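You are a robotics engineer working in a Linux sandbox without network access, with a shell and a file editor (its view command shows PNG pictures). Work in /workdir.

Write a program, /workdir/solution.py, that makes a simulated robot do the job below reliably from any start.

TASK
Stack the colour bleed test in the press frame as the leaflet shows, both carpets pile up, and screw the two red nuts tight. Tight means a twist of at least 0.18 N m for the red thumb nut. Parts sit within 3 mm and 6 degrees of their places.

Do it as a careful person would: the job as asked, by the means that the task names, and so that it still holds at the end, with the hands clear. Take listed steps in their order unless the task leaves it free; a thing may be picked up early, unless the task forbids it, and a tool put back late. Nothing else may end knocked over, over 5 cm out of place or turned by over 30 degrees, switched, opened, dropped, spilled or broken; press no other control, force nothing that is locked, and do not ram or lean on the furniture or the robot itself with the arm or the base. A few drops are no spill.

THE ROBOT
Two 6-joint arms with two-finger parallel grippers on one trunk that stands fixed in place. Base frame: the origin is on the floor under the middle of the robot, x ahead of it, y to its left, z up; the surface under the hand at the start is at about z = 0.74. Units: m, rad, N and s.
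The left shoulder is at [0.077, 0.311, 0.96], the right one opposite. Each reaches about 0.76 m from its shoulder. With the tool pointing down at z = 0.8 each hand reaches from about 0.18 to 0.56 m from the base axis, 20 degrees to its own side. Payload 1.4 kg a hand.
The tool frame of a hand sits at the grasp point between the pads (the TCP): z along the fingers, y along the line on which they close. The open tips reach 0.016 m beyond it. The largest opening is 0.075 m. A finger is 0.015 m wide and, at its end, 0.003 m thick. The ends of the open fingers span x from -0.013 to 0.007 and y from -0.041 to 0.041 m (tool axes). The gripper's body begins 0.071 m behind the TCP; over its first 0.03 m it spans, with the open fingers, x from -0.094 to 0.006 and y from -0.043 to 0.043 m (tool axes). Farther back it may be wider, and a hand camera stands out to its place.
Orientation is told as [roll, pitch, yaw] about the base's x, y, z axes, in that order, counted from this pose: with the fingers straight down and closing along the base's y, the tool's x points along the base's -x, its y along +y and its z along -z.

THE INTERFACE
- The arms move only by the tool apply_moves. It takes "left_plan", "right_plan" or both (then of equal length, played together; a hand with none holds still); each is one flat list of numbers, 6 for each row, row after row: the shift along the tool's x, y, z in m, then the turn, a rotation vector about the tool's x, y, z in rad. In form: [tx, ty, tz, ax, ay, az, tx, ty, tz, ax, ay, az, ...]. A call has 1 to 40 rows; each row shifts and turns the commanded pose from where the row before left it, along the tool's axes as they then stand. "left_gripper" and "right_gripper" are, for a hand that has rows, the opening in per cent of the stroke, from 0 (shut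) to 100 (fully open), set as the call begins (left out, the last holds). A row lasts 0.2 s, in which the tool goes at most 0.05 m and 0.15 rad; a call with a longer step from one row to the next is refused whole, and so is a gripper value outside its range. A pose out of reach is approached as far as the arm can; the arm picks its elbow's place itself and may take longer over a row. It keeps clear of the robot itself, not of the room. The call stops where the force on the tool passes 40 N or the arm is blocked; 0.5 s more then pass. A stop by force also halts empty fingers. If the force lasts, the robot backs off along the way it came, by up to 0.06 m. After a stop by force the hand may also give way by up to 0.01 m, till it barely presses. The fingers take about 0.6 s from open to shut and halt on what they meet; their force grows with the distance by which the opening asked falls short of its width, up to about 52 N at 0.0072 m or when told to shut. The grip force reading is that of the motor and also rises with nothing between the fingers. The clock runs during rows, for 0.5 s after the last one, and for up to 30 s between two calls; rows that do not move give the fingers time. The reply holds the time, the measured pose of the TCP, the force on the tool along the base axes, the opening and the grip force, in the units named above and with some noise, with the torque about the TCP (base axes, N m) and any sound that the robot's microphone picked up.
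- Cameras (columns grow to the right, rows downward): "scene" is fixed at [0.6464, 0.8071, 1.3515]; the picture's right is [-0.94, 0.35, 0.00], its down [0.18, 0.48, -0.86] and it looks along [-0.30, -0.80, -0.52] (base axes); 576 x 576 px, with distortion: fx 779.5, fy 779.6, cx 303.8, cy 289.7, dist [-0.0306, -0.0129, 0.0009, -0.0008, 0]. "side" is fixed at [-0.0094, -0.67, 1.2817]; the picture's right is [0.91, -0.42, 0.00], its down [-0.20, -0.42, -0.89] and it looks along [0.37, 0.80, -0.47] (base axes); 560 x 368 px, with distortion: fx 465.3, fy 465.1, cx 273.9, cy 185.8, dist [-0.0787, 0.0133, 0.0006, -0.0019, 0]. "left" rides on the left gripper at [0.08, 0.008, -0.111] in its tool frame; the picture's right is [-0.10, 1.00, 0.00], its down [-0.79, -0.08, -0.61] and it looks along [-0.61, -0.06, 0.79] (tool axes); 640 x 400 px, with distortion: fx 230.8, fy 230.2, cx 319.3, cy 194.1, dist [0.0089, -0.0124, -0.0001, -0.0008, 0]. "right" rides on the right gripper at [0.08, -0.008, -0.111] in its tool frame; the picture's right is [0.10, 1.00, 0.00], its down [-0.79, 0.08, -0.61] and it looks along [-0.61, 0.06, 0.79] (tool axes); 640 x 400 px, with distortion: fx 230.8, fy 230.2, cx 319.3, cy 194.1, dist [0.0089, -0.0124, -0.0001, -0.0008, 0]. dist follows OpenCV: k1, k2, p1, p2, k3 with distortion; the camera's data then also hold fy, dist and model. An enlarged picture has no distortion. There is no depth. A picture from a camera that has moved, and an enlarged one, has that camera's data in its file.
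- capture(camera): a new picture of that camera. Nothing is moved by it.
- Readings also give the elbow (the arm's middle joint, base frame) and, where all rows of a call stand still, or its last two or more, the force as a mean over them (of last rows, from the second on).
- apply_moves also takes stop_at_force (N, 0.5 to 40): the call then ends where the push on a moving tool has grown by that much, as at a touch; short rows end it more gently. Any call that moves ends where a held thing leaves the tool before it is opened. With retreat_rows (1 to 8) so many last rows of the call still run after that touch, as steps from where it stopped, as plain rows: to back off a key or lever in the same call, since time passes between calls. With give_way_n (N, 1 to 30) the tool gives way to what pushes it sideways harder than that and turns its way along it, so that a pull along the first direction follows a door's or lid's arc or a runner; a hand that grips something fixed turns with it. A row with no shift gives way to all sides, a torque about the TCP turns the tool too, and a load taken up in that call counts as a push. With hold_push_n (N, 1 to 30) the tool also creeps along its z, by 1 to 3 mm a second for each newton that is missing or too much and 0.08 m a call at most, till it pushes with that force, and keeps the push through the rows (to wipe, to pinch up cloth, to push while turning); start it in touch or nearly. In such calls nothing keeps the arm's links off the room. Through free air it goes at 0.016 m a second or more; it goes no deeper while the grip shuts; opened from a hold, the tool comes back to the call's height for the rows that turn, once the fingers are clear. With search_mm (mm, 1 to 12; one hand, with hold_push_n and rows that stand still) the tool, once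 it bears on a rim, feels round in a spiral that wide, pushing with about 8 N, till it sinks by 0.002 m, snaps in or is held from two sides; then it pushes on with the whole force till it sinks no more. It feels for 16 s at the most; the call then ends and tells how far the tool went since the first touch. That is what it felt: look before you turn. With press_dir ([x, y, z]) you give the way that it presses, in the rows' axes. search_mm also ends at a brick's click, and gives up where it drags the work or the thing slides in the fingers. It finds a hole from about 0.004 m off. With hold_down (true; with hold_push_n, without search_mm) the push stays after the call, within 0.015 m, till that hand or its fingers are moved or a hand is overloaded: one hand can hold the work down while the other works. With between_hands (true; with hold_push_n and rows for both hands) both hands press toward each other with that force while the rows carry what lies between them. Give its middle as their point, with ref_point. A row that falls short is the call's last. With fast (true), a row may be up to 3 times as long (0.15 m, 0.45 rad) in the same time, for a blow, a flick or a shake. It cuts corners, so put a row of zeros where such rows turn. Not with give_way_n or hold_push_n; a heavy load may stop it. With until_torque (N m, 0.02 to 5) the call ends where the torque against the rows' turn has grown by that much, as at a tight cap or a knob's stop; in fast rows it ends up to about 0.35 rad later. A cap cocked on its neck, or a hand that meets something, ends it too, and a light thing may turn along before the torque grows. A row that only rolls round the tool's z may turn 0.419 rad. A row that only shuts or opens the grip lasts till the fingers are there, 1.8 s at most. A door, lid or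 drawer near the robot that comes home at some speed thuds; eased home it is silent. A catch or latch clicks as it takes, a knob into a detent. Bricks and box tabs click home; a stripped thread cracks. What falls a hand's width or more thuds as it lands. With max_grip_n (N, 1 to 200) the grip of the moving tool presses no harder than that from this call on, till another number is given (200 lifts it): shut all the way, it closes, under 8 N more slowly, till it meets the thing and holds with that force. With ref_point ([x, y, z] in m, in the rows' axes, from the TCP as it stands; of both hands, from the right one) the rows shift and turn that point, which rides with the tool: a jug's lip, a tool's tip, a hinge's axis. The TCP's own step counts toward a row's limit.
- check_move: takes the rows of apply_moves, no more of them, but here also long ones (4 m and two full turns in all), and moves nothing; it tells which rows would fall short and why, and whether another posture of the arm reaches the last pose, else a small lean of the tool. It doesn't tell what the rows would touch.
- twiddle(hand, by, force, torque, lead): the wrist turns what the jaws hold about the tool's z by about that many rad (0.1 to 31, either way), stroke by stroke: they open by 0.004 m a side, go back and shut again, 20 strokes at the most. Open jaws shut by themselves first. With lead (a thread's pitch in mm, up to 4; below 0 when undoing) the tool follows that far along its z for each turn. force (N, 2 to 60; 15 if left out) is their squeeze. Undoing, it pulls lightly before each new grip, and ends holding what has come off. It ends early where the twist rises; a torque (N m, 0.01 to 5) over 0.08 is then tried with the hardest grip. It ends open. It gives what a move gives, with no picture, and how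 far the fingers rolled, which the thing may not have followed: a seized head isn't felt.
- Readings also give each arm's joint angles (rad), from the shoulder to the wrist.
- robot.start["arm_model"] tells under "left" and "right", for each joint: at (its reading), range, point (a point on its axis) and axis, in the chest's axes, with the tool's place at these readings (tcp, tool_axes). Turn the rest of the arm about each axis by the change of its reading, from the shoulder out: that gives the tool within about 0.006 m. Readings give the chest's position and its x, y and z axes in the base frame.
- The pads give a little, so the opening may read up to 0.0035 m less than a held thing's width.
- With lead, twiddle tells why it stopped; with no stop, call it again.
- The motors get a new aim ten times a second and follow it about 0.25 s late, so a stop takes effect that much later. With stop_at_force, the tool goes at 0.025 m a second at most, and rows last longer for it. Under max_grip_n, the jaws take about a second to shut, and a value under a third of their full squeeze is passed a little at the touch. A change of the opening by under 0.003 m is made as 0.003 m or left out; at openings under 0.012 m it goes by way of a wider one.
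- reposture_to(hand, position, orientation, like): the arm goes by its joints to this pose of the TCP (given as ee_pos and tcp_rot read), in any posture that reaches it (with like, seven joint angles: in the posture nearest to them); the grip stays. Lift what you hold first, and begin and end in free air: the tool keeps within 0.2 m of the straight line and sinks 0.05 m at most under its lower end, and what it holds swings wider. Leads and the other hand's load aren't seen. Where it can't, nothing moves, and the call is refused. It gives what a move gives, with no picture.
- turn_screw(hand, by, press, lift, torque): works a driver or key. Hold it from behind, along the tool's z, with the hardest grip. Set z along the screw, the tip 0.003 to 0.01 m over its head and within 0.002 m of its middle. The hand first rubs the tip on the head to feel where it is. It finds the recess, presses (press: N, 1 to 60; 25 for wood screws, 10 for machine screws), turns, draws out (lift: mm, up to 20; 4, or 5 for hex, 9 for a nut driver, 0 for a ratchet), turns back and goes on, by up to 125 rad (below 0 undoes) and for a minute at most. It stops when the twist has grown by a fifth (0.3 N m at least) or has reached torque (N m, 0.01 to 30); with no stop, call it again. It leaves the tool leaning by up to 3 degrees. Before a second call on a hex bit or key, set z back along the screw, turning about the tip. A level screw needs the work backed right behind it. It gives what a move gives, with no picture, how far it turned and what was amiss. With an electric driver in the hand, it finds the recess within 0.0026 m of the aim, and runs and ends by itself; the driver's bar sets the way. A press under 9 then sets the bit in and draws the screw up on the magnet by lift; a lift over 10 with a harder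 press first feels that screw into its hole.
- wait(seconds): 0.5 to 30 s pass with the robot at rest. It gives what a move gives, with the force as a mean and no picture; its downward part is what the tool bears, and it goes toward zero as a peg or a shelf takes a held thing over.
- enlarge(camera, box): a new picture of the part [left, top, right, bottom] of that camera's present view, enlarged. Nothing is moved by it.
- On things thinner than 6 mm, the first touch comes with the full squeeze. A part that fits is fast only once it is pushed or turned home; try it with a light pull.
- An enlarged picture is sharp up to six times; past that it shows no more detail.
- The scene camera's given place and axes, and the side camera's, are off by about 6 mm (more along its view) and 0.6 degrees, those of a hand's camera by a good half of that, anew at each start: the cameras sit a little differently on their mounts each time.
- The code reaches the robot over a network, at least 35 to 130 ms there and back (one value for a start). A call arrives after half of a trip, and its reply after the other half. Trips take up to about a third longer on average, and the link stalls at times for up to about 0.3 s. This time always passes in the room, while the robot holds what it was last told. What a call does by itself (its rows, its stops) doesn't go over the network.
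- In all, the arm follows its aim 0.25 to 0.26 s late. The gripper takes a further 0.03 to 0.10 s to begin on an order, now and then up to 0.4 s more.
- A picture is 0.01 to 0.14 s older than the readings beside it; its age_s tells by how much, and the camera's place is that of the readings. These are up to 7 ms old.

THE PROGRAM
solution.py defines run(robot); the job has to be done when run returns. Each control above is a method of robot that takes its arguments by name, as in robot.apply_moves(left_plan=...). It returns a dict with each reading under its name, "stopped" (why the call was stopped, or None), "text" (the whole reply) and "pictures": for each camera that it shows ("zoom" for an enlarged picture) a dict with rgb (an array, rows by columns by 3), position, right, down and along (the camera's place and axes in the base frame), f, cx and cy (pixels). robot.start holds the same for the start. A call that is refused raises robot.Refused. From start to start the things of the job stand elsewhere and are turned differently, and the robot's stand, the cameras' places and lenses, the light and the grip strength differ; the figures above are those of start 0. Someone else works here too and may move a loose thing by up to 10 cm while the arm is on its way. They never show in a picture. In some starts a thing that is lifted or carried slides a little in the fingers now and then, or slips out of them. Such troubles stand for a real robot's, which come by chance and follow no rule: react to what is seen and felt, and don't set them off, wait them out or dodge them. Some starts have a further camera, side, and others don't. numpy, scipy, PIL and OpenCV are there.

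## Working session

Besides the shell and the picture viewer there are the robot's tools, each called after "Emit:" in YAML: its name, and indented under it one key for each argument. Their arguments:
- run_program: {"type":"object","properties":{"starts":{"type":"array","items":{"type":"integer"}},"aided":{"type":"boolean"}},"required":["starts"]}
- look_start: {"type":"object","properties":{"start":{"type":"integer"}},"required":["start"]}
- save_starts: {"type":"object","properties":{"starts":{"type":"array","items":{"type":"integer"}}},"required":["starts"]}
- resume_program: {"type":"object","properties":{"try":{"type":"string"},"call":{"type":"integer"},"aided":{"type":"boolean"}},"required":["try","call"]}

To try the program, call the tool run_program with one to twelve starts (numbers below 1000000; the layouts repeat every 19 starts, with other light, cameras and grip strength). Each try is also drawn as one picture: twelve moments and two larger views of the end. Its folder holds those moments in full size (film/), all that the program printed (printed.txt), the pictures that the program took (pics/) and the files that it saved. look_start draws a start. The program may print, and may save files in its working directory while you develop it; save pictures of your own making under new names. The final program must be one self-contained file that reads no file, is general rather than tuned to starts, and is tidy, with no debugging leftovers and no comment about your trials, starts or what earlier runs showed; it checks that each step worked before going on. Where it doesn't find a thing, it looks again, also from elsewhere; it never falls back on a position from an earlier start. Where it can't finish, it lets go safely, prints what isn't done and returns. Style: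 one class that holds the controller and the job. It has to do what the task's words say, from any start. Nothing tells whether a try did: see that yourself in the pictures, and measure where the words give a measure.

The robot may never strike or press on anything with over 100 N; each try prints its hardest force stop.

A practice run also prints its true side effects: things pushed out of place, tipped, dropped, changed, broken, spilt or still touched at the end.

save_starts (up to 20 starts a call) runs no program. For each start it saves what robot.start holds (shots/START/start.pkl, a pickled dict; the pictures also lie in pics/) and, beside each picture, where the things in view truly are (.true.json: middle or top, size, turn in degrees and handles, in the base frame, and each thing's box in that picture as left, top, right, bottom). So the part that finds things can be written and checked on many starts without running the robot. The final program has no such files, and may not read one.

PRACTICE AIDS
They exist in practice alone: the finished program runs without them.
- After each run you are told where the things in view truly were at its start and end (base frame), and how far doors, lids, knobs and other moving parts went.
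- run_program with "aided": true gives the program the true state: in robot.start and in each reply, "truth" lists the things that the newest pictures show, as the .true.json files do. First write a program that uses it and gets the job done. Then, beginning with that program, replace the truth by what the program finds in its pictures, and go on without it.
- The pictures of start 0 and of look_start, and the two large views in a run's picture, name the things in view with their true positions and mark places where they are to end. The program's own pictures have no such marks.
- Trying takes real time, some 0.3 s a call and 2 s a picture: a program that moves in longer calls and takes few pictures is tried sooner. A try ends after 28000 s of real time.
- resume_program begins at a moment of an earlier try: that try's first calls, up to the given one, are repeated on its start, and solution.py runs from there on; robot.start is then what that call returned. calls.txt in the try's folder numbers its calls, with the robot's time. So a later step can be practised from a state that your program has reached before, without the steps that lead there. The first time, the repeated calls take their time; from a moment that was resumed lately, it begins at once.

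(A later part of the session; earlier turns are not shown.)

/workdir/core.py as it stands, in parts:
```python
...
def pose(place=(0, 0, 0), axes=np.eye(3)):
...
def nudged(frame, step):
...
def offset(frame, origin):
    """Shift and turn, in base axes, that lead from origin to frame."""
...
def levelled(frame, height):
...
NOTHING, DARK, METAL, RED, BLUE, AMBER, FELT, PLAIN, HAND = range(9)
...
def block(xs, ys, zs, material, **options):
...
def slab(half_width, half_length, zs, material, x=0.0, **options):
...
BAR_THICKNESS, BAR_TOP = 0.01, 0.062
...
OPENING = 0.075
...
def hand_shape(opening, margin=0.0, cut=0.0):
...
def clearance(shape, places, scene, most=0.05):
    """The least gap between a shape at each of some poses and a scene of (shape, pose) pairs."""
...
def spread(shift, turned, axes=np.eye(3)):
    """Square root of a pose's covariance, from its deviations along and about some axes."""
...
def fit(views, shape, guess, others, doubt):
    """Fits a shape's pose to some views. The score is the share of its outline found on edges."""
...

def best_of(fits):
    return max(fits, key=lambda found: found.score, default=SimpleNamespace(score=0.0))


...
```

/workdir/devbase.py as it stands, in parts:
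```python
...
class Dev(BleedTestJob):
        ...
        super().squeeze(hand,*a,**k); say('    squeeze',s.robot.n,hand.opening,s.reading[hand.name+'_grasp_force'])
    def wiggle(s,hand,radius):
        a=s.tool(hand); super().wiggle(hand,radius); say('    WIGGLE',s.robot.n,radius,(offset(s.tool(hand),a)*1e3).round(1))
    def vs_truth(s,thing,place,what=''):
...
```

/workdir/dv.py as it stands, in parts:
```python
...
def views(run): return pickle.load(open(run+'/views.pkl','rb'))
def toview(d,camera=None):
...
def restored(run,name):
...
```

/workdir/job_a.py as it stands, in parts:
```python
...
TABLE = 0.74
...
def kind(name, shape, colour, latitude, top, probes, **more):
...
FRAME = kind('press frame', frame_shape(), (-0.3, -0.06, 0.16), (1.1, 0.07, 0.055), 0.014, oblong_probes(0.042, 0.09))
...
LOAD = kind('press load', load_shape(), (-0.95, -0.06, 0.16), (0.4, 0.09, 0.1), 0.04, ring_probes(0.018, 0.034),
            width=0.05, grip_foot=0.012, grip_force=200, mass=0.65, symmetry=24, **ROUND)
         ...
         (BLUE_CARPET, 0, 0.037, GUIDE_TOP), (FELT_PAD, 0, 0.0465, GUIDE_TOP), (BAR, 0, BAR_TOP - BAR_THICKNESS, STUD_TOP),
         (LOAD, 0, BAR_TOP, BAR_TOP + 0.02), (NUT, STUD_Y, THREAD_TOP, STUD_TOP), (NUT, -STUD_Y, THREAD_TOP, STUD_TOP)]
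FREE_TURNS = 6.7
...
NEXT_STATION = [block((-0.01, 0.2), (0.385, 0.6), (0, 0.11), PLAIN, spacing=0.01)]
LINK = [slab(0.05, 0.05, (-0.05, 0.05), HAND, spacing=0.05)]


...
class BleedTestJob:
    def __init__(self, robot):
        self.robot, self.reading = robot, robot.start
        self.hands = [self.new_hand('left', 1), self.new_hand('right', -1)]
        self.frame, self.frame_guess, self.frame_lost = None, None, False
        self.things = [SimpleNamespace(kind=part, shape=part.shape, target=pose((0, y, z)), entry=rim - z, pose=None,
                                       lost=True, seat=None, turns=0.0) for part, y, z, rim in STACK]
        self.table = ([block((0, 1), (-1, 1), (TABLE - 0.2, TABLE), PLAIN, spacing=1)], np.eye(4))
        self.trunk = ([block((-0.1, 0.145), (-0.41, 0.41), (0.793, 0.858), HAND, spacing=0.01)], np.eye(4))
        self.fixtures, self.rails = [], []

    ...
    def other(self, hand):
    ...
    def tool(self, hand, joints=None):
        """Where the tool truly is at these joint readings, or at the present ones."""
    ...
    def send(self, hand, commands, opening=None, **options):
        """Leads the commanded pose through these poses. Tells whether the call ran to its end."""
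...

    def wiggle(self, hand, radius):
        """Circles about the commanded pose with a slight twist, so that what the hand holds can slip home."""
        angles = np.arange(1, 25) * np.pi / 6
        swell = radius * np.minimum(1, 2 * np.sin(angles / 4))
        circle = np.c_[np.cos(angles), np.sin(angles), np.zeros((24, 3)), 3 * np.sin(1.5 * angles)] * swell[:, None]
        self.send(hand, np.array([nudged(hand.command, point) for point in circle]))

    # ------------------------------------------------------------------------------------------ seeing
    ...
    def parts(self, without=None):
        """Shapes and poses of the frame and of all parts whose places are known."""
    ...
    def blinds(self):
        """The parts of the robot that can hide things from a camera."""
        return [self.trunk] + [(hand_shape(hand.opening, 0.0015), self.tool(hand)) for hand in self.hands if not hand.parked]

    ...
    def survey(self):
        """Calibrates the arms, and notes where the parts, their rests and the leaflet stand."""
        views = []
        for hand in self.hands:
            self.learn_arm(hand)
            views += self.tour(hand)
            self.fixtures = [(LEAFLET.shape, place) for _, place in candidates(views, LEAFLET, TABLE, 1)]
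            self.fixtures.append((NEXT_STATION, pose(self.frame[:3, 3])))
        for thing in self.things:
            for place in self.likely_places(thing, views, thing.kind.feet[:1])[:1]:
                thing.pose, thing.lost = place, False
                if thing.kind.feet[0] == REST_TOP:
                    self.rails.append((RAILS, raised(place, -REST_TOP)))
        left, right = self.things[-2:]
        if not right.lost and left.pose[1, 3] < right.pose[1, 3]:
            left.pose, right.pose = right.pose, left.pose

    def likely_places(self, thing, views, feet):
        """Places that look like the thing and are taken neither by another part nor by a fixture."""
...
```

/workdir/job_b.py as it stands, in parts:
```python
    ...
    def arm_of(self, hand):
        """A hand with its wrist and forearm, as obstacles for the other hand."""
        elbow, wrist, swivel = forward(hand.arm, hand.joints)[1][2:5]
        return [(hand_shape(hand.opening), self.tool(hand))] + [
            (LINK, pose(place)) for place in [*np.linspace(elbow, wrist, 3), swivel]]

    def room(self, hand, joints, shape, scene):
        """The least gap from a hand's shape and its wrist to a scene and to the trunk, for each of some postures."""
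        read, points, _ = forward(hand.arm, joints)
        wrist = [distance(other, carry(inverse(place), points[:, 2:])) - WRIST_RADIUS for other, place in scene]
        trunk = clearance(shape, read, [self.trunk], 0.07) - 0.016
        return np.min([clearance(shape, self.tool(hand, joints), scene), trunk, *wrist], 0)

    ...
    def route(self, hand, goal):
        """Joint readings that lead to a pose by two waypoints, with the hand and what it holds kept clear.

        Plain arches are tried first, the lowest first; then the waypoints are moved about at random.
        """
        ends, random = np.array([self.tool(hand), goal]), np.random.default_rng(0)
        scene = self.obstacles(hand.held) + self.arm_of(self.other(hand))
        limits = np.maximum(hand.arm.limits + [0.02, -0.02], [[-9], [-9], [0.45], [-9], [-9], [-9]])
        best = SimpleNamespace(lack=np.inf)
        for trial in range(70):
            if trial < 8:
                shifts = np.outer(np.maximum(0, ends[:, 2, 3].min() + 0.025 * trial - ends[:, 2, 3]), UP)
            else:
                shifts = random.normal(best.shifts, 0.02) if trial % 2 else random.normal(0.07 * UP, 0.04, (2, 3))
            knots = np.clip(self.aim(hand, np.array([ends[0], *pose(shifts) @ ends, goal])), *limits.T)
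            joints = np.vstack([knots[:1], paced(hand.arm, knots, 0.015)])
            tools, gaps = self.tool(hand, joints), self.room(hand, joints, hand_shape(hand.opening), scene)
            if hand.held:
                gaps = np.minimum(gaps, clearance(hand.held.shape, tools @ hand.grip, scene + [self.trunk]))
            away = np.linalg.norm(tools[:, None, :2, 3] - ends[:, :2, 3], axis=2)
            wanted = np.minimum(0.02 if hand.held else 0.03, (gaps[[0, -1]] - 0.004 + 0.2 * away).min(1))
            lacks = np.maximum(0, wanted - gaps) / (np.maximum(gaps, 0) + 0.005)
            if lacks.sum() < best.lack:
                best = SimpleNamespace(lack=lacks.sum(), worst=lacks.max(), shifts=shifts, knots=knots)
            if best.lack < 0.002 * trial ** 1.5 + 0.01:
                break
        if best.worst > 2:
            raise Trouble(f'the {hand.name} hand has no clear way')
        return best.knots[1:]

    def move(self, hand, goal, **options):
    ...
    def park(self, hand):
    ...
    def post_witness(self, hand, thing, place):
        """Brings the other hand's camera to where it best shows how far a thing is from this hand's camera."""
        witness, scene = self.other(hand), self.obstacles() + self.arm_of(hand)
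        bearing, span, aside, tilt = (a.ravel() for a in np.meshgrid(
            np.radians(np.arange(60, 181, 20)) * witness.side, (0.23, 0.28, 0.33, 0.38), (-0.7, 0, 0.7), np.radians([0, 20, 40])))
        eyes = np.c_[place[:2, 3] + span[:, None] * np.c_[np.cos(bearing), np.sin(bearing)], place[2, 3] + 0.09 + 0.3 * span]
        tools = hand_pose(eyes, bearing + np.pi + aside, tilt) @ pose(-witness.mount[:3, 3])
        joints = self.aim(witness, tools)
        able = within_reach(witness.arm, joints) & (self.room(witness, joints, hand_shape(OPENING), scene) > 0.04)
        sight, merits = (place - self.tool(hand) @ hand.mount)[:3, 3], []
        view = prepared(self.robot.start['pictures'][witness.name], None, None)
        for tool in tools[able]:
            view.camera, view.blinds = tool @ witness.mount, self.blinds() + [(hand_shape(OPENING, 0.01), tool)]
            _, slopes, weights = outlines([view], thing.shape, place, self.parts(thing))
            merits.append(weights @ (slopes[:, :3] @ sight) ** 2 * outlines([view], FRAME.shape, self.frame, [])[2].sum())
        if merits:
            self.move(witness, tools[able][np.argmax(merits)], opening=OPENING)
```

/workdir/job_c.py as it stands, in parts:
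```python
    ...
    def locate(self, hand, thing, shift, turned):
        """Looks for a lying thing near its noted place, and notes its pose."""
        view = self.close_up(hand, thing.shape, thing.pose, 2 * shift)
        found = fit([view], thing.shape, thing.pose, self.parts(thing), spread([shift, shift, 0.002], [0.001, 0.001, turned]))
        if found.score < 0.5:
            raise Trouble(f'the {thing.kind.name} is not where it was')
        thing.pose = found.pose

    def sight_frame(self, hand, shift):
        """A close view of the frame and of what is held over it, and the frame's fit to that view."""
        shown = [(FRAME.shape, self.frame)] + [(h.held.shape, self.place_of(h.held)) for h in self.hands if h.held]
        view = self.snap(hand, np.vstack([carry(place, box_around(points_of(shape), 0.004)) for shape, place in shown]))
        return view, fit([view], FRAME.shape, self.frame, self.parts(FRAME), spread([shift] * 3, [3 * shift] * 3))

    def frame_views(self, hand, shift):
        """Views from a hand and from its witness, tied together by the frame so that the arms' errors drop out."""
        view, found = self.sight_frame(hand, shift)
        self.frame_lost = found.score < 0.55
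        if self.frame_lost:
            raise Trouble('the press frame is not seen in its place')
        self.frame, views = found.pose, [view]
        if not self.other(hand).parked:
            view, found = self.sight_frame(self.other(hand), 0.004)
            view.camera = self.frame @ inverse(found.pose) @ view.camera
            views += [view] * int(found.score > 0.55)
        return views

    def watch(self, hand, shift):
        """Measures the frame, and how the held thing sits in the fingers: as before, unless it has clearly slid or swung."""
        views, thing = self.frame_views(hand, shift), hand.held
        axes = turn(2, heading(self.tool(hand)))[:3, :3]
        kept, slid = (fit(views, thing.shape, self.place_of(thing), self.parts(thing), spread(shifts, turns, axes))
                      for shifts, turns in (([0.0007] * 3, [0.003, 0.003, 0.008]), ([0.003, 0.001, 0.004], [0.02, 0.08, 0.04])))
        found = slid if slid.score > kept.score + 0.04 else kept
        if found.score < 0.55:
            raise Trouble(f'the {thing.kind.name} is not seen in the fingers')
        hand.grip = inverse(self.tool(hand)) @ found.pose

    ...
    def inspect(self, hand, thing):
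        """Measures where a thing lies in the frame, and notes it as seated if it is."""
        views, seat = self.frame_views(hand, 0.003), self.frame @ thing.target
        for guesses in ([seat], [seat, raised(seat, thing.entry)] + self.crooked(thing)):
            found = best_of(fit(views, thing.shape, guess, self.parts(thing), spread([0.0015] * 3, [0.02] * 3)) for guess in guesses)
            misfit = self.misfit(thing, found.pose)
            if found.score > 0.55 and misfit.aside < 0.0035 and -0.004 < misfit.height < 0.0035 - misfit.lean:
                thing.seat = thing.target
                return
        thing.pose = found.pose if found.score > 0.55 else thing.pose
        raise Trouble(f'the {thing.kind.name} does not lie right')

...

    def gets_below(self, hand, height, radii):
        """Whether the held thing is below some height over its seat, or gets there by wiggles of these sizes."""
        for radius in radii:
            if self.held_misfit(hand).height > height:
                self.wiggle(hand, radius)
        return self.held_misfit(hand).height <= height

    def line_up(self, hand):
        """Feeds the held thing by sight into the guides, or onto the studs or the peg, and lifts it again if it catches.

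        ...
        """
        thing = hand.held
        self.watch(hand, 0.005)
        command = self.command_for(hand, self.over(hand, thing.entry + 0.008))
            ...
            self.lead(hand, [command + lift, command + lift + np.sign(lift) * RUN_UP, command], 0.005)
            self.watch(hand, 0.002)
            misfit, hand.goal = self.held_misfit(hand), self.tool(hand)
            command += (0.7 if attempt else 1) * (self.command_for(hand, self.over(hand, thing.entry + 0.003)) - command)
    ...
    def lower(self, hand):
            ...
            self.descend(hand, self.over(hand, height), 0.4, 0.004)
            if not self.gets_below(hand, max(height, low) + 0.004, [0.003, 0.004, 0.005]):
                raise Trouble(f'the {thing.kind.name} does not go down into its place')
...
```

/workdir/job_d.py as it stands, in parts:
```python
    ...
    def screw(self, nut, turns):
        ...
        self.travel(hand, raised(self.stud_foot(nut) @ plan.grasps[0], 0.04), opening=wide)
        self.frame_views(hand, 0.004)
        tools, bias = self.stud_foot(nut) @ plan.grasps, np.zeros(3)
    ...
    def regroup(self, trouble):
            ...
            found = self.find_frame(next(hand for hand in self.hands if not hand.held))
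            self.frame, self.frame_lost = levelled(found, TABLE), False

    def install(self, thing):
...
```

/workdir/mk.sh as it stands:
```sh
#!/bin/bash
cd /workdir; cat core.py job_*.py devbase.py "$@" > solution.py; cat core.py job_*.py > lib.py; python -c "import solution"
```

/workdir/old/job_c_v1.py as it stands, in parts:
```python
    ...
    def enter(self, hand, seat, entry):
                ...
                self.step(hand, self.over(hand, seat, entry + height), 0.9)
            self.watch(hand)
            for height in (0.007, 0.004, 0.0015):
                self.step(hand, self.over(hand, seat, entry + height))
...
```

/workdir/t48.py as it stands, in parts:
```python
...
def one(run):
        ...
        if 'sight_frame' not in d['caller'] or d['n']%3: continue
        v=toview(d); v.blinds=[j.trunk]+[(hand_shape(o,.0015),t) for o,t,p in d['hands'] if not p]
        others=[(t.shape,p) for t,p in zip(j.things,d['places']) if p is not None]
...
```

```bash
cd /workdir; ./lg.sh 032_start2021 5 170 | grep -v -E "^ (fit|step)" | head -8; python - <<'E'
import re
def sub(p,pairs):
    s=open(p).read()
    for a,b in pairs:
        assert s.count(a)==1,(p,a,s.count(a)); s=s.replace(a,b)
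    open(p,'w').write(s)
sub('core.py',[('''def best_of(fits):
    return max(fits, key=lambda found: found.score, default=SimpleNamespace(score=0.0))
''','''def best_of(fits, enough=1.0):
    """The best of some fits, or the first that is good enough."""
    best = SimpleNamespace(score=-1.0)
    for found in fits:
        best = max(best, found, key=lambda item: item.score)
        if best.score > enough:
            break
    return best
''')])
sub('job_a.py',[('''    def wiggle(self, hand, radius):
        """Circles about the commanded pose with a slight twist, so that what the hand holds can slip home."""
''','''    def wiggle(self, hand, radius, sink):
        """Circles about the commanded pose with a slight twist while sinking, so that what the hand holds can slip home."""
'''),('''        self.send(hand, np.array([nudged(hand.command, point) for point in circle]))
''','''        circle[:, 2] = -sink * angles / angles[-1]
        self.send(hand, np.array([nudged(hand.command, point) for point in circle]))
'''),("(LOAD, 0, BAR_TOP, BAR_TOP + 0.02)","(LOAD, 0, BAR_TOP, BAR_TOP + 0.018)"),
('''LINK = [slab(0.05, 0.05, (-0.05, 0.05), HAND, spacing=0.05)]
''','''LINK, ELBOW = ([slab(half, half, (-half, half), HAND, spacing=half)] for half in (0.05, 0.07))
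TRUNK = [block((-0.1, 0.145), (-0.41, 0.41), (0.793, 0.858), HAND, spacing=0.01)] + [
    block((0.02, 0.12), (side * 0.25, side * 0.35), (0.858, 1.0), HAND, spacing=0.02) for side in (1, -1)]
'''),('''        self.trunk = ([block((-0.1, 0.145), (-0.41, 0.41), (0.793, 0.858), HAND, spacing=0.01)], np.eye(4))
''','''        self.trunk = [([part], np.eye(4)) for part in TRUNK]
'''),("return [self.trunk] + [(hand_shape","return self.trunk + [(hand_shape"),
('''        for thing in self.things:
            for place in self.likely_places(thing, views, thing.kind.feet[:1])[:1]:
''','''        self.frame_guess = self.frame
        for thing in self.things:
            for place in self.likely_places(thing, views, thing.kind.feet[:1])[:1]:
''')])
sub('job_b.py',[('''        return [(hand_shape(hand.opening), self.tool(hand))] + [
            (LINK, pose(place)) for place in [*np.linspace(elbow, wrist, 3), swivel]]
''','''        return [(hand_shape(hand.opening), self.tool(hand)), (ELBOW, pose(elbow))] + [
            (LINK, pose(place)) for place in ((elbow + wrist) / 2, wrist, swivel)]
'''),("clearance(shape, read, [self.trunk], 0.07)","clearance(shape, read, self.trunk, 0.07)"),("scene + [self.trunk]","scene + self.trunk"),
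('''        if merits:
            self.move(witness, tools[able][np.argmax(merits)], opening=OPENING)
''','''        for best in np.argsort(merits)[:-4:-1]:
            with suppress(Trouble):
                return self.move(witness, tools[able][best], opening=OPENING)
        self.park(witness)
''')])
sub('job_c.py',[('''        found = fit([view], thing.shape, thing.pose, self.parts(thing), spread([shift, shift, 0.002], [0.001, 0.001, turned]))
''','''        doubts = (spread([wide * shift, wide * shift, 0.002], [0.001, 0.001, turned]) for wide in (1, 3))
        found = best_of((fit([view], thing.shape, thing.pose, self.parts(thing), doubt) for doubt in doubts), 0.75)
'''),("def sight_frame(self, hand, shift):","def sight_frame(self, hand):"),
('''        return view, fit([view], FRAME.shape, self.frame, self.parts(FRAME), spread([shift] * 3, [3 * shift] * 3))
''','''        doubts = (spread([shift] * 3, [3 * shift] * 3) for shift in (0.002, 0.005))
        return view, best_of((fit([view], FRAME.shape, self.frame_guess, self.parts(FRAME), doubt) for doubt in doubts), 0.78)
'''),("def frame_views(self, hand, shift):","def frame_views(self, hand):"),("self.sight_frame(hand, shift)","self.sight_frame(hand)"),
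("self.sight_frame(self.other(hand), 0.004)","self.sight_frame(self.other(hand))"),("def watch(self, hand, shift):","def watch(self, hand):"),
("self.frame_views(hand, shift), hand.held","self.frame_views(hand), hand.held"),("self.frame_views(hand, 0.003), self.frame @","self.frame_views(hand), self.frame @"),
("self.watch(hand, 0.005)","self.watch(hand)"),("            self.watch(hand, 0.002)\n            misfit, hand.goal","            self.watch(hand)\n            misfit, hand.goal"),("self.watch(hand, 0.002)","self.watch(hand)"),
('''    def gets_below(self, hand, height, radii):''','''    def gets_below(self, hand, height, radii, sink=0.0):'''),("self.wiggle(hand, radius)","self.wiggle(hand, radius, sink)"),
("[0.003, 0.004, 0.005]):","[0.002, 0.003, 0.004], 0.003):")])
sub('job_d.py',[("self.frame_views(hand, 0.004)","self.frame_views(hand)"),("self.frame_views(hand, 0.003)","self.frame_views(hand)"),
('''            self.frame, self.frame_lost = levelled(found, TABLE), False
''','''            self.frame = self.frame_guess = levelled(found, TABLE)
            self.frame_lost = False
''')])
sub('devbase.py',[("def wiggle(s,hand,radius):","def wiggle(s,hand,radius,sink):"),("super().wiggle(hand,radius)","super().wiggle(hand,radius,sink)")])
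E
sed -i 's/\[j.trunk\]+/j.trunk+/; s/v.blinds=\[j.trunk,(hand_shape(d\[.opening.\],.0015),tool)\]/v.blinds=j.trunk+[(hand_shape(d["opening"],.0015),tool)]/' t48.py dv.py; ./mk.sh full.py; cat > t50.py <<'E'
from dv import *
for run,ns in (('runs/032_start2019',(303,306,340)),):
    j=restored(run,'survey')
    for d in views(run):
        if d['n'] not in ns: continue
        v=toview(d); v.blinds=j.trunk+[(hand_shape(o,.0015),t) for o,t,p in d['hands'] if not p]; k=d['tag']
        others=[(FRAME.shape,d['frame'])]+[(t.shape,p) for i,(t,p) in enumerate(zip(j.things,d['places'])) if p is not None and i!=k]
        for s in (.005,.01,.015,.02):
            f=fit([v],j.things[k].shape,d['places'][k],others,spread([s,s,.002],[.001,.001,.06])); print(d['n'],s,'%.2f'%f.score,offset(f.pose,d['places'][k])*1e3)
E
python t50.py
```

```text
PART 5 pressure bar 343 510.9
 PICK left cost 1.2 yaw -53 tilt 20 shift [-0.0012 0.0044 0.0304]
 squeeze 355 0.0095 37.9
 !! 356 apply_moves ['stopped in row 6 (left hand): the held thing left the tool; the commanded pose is now the measured one']
 REGROUP 357 Trouble('the pressure bar slipped out of the fingers')
 squeeze 360 0.014 0.0
 TRUTH FOUND pressure bar true [-175. 30. 14.] -67.0 0 mine-true [-0.9 -0.5 -1.4] yaw -66.9 tilt 0.2
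 PICK left cost 1.2 yaw -53 tilt 19 shift [-0.0012 0.0044 0.0304]
303 0.005 0.60 [ 6.7576 10.0209  1.2975  0.0066  0.0422 61.9177]
303 0.01 0.87 [ 7.6109 17.5972  1.2458 -0.0762  0.0314 61.9144]
303 0.015 0.87 [ 7.6117 17.5993  1.2491 -0.0733  0.0317 61.9164]
303 0.02 0.87 [ 7.6116 17.6001  1.2504 -0.0726  0.0314 61.9168]
306 0.005 0.53 [ 0.3333  0.8063 -0.4595  0.059   0.0434 -0.0433]
306 0.01 0.52 [ 0.3377  0.8653 -0.4549  0.0635  0.0407 -0.1393]
306 0.015 0.52 [ 0.3374  0.8517 -0.4527  0.0582  0.0434 -0.0969]
306 0.02 0.52 [ 0.3461  0.9185 -0.4433  0.0487  0.0407 -0.0978]
340 0.005 0.50 [ -4.783    0.4545   1.1177   0.029    0.0291 -14.3857]
340 0.01 0.89 [-19.2645  15.1914   1.1473   0.0098   0.0101 -14.4261]
340 0.015 0.89 [-19.2865  15.2158   1.1704   0.0061   0.0052 -14.4299]
340 0.02 0.89 [-19.2928  15.2236   1.1769   0.0048   0.0033 -14.4154]
```

```bash
cd /workdir; timeout 500 python dry.py 5 2>&1 | tail -4
```

```text
  File "/workdir/lib.py", line 304, in clearance
    for other, place in scene:
        ^^^^^^^^^^^^
ValueError: too many values to unpack (expected 2)
```

```bash
cd /workdir; cat dry.py | cut -c1-220; timeout 500 python dry.py 5 2>&1 | tail -22 | grep -v '\^' | cut -c1-170
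```

```text
from dv import *
import truth
K=dict(red=RED_CARPET,blue=BLUE_CARPET,felt=FELT_PAD,amber=AMBER_PLATE,bar=BAR,load=LOAD,nut=NUT)
class Mock:
    class Refused(Exception): pass
    def __init__(s,st): s.start=st; s.r={k:v for k,v in st.items() if k!='pictures'}; s.r.update(stopped=None,text=''); s.rows=0; s.calls=0; s.width=0; s.job=None; s.worst=[]
    def wait(s,seconds): return dict(s.r)
    def apply_moves(s,**k):
        s.calls+=1
        for h in s.job.hands:
            n=h.name
            if n+'_plan' in k:
                P=rpose(s.r,n); rows=np.reshape(k[n+'_plan'],(-1,6)); s.rows+=len(rows); assert len(rows)<=40
                assert np.linalg.norm(rows[:,:3],axis=1).max()<=.05 and np.linalg.norm(rows[:,3:],axis=1).max()<=.15,rows
                Ps=[]
                for r in rows: P=P@pose(r[:3],rotation(r[3:])); Ps.append(P)
                J=joints_for(h.arm,np.array(Ps))
                if not within_reach(h.arm,J,0.0).all(): print('   REACH',n,s.job.tag,sys._getframe(3).f_code.co_name,J[~within_reach(h.arm,J,0.)][0],end='')
                s.r[n+'_ee_pos']=P[:3,3]; s.r[n+'_tcp_rot']=Rotation.from_matrix(P[:3,:3]@POINTING_DOWN).as_euler('xyz')
                if n+'_gripper' in k: s.r[n+'_gripper_width']=max(k[n+'_gripper']*.00075,s.width if k[n+'_gripper']==0 else 0)
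        return dict(s.r)
class Dry(BleedTestJob):
    tag=''
    def locate(s,*a): pass
    def watch(s,*a): pass
    def frame_views(s,*a): pass
    def inspect(s,h,t): t.seat=t.target
    def pick(s,t,p):
        s.robot.width=t.kind.width; g=t.pose@p.grasp; s.out.append('%s:%s %.1f y%d t%d'%(t.kind.name[-4:],p.hand.name[0],p.cost,np.degrees(np.arctan2(-g[1,0],-g[0,0])),np.degrees(np.arcsin(-g[2,0])))); super().pick(t,p);
    def route(s,h,goal):
        t=time.time(); k=super().route(h,goal); J=paced(h.arm,np.vstack([h.joints,k]),.01); scene=s.obstacles(h.held)+s.arm_of(s.other(h)); T=s.tool(h,J)
        g=s.room(h,J,hand_shape(h.opening),scene)
        if h.held: g=np.minimum(g,clearance(h.held.shape,T@h.grip,scene+[s.trunk]))
        away=np.linalg.norm(T[:,None,:2,3]-T[[0,-1],:2,3],axis=2).min(1)
        m=g[away>.03].min() if (away>.03).any() else .05
        if m<.01 or time.time()-t>3: s.out.append('[gap %.0f %.1fs %s]'%(m*1e3,time.time()-t,sys._getframe(3).f_code.co_name))
        return k
    def post_witness(s,h,t,p):
        super().post_witness(h,t,p); w=s.other(h); e=(s.tool(w)@w.mount-p)[:3,3]; o=(s.tool(h)@h.mount-p)[:3,3]
        s.out[-1]+=' W-' if w.parked else ' W%d/%d'%(np.degrees(np.arccos(e@o/np.linalg.norm(e)/np.linalg.norm(o))),np.linalg.norm(e)*100)
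def world(s,cls=Dry):
    st=pickle.load(open(f'shots/{s}/start.pkl','rb')); r=Mock(st); j=cls(r); r.job=j; j.out=[]
    c=[c for n,c in truth.truth(s) if n=='press frame'][0]; j.frame=pose([c[0],c[1],TABLE]); T=true_things(s,j.frame)
    j.fixtures=[(LEAFLET.shape,p) for n,p in T if n=='leaflet']+[(NEXT_STATION,j.frame)]
    for t in j.things:
        for i,(n,p) in enumerate(T):
            if K.get(n) is t.kind: t.pose=p; t.lost=False; T.pop(i); break
        if t.pose is not None and t.kind.feet[0]: j.rails.append((RAILS,raised(t.pose,-REST_TOP)))
    left,right=j.things[-2:]
    if not right.lost and left.pose[1,3]<right.pose[1,3]: left.pose,right.pose=right.pose,left.pose
    return j
if __name__=='__main__':
  for s in map(int,sys.argv[1:]):
    j=world(s); t0=time.time()
    for i,t in enumerate(j.things):
        j.tag=i
        if t.pose is None: j.out.append('?'); t.seat=t.target; continue
        try: j.insert(j.fetch(t))
        except Trouble as e: j.out.append('TROUBLE '+str(e)); t.seat=t.target; [setattr(h,'held',None) for h in j.hands]
    for n in j.things[-2:]:
        p=j.plan_strokes(n); j.out.append('S%s%d'%(p.hand.name[0],len(p.grasps)))
    print(s,' | '.join(j.out),'cpu',round(time.time()-t0),'rows',j.robot.rows,flush=True)
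Traceback (most recent call last):
  File "/workdir/dry.py", line 58, in <module>
    try: j.insert(j.fetch(t))
  File "/workdir/lib.py", line 1177, in insert
    self.travel(hand, self.over(hand, thing.entry + 0.025), speed=0.02)
  File "/workdir/lib.py", line 1006, in travel
    self.move(hand, goal, **options)
  File "/workdir/lib.py", line 994, in move
    self.follow(hand, self.route(hand, goal), **options)
  File "/workdir/dry.py", line 33, in route
    if h.held: g=np.minimum(g,clearance(h.held.shape,T@h.grip,scene+[s.trunk]))
  File "/workdir/lib.py", line 304, in clearance
    for other, place in scene:
ValueError: too many values to unpack (expected 2)
```

```bash
cd /workdir; sed -i 's/scene+\[s.trunk\]/scene+s.trunk/' dry.py; (timeout 500 python dry.py 5 12 2>&1 | tail -4 | cut -c1-600) & timeout 500 python dry.py 2 17 2>&1 | tail -4 | cut -c1-600; wait
```

```text
2 rpet:l 1.5 y-93 t34 W90/32 | felt:l 1.4 y-92 t29 W88/32 | late:r 1.5 y109 t5 W85/38 | rpet:r 1.7 y-66 t15 W89/32 | felt:l 3.6 y-100 t14 | felt:r 1.4 y90 t9 W87/38 |  bar:r 1.2 y25 t14 W61/33 | load:r 1.7 y82 t45 W116/28 |  nut:r 1.1 y70 t19 W93/33 |  nut:r 1.1 y89 t14 W90/38 | Sr31 | Sr37 cpu 61 rows 1200
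17 rpet:l 1.3 y-61 t19 W82/32 | felt:l 1.3 y-60 t14 W82/37 | late:r 1.3 y95 t5 W91/38 | rpet:r 1.3 y98 t5 W91/38 | felt:l 1.3 y-65 t5 W78/43 |  bar:l 1.1 y-114 t14 W97/38 | load:l 1.1 y-71 t14 W98/38 |  nut:l 1.1 y-1 t14 W73/33 |  nut:r 1.1 y86 t14 W88/32 | Sl37 | Sl37 cpu 60 rows 1043
5 rpet:r 1.4 y83 t14 W81/37 | felt:l 1.3 y-95 t15 W81/37 | late:r 1.3 y95 t5 W78/43 | rpet:r 1.3 y98 t5 W78/43 | felt:l 1.3 y-100 t5 W90/38 |  bar:l 1.2 y-96 t14 W96/38 | load:r 1.1 y-42 t14 W48/38 |  nut:r 1.1 y71 t14 W100/38 |  nut:r 1.1 y18 t15 W81/33 | Sr37 | Sr37 cpu 62 rows 1140
12 rpet:r 1.9 y126 t29 W88/37 | felt:l 1.3 y-52 t10 W95/33 | late:r 1.3 y97 t5 W89/38 | rpet:r 1.3 y101 t5 W78/43 | felt:l 1.3 y-57 t5 W90/38 |  bar:l 1.7 y28 t-20 W49/32 | load:r 1.1 y-47 t14 W48/38 |  nut:r 1.2 y73 t24 W106/33 |  nut:r 1.9 y-50 t-30 W52/27 | Sr37 | Sr37 cpu 61 rows 1077
```

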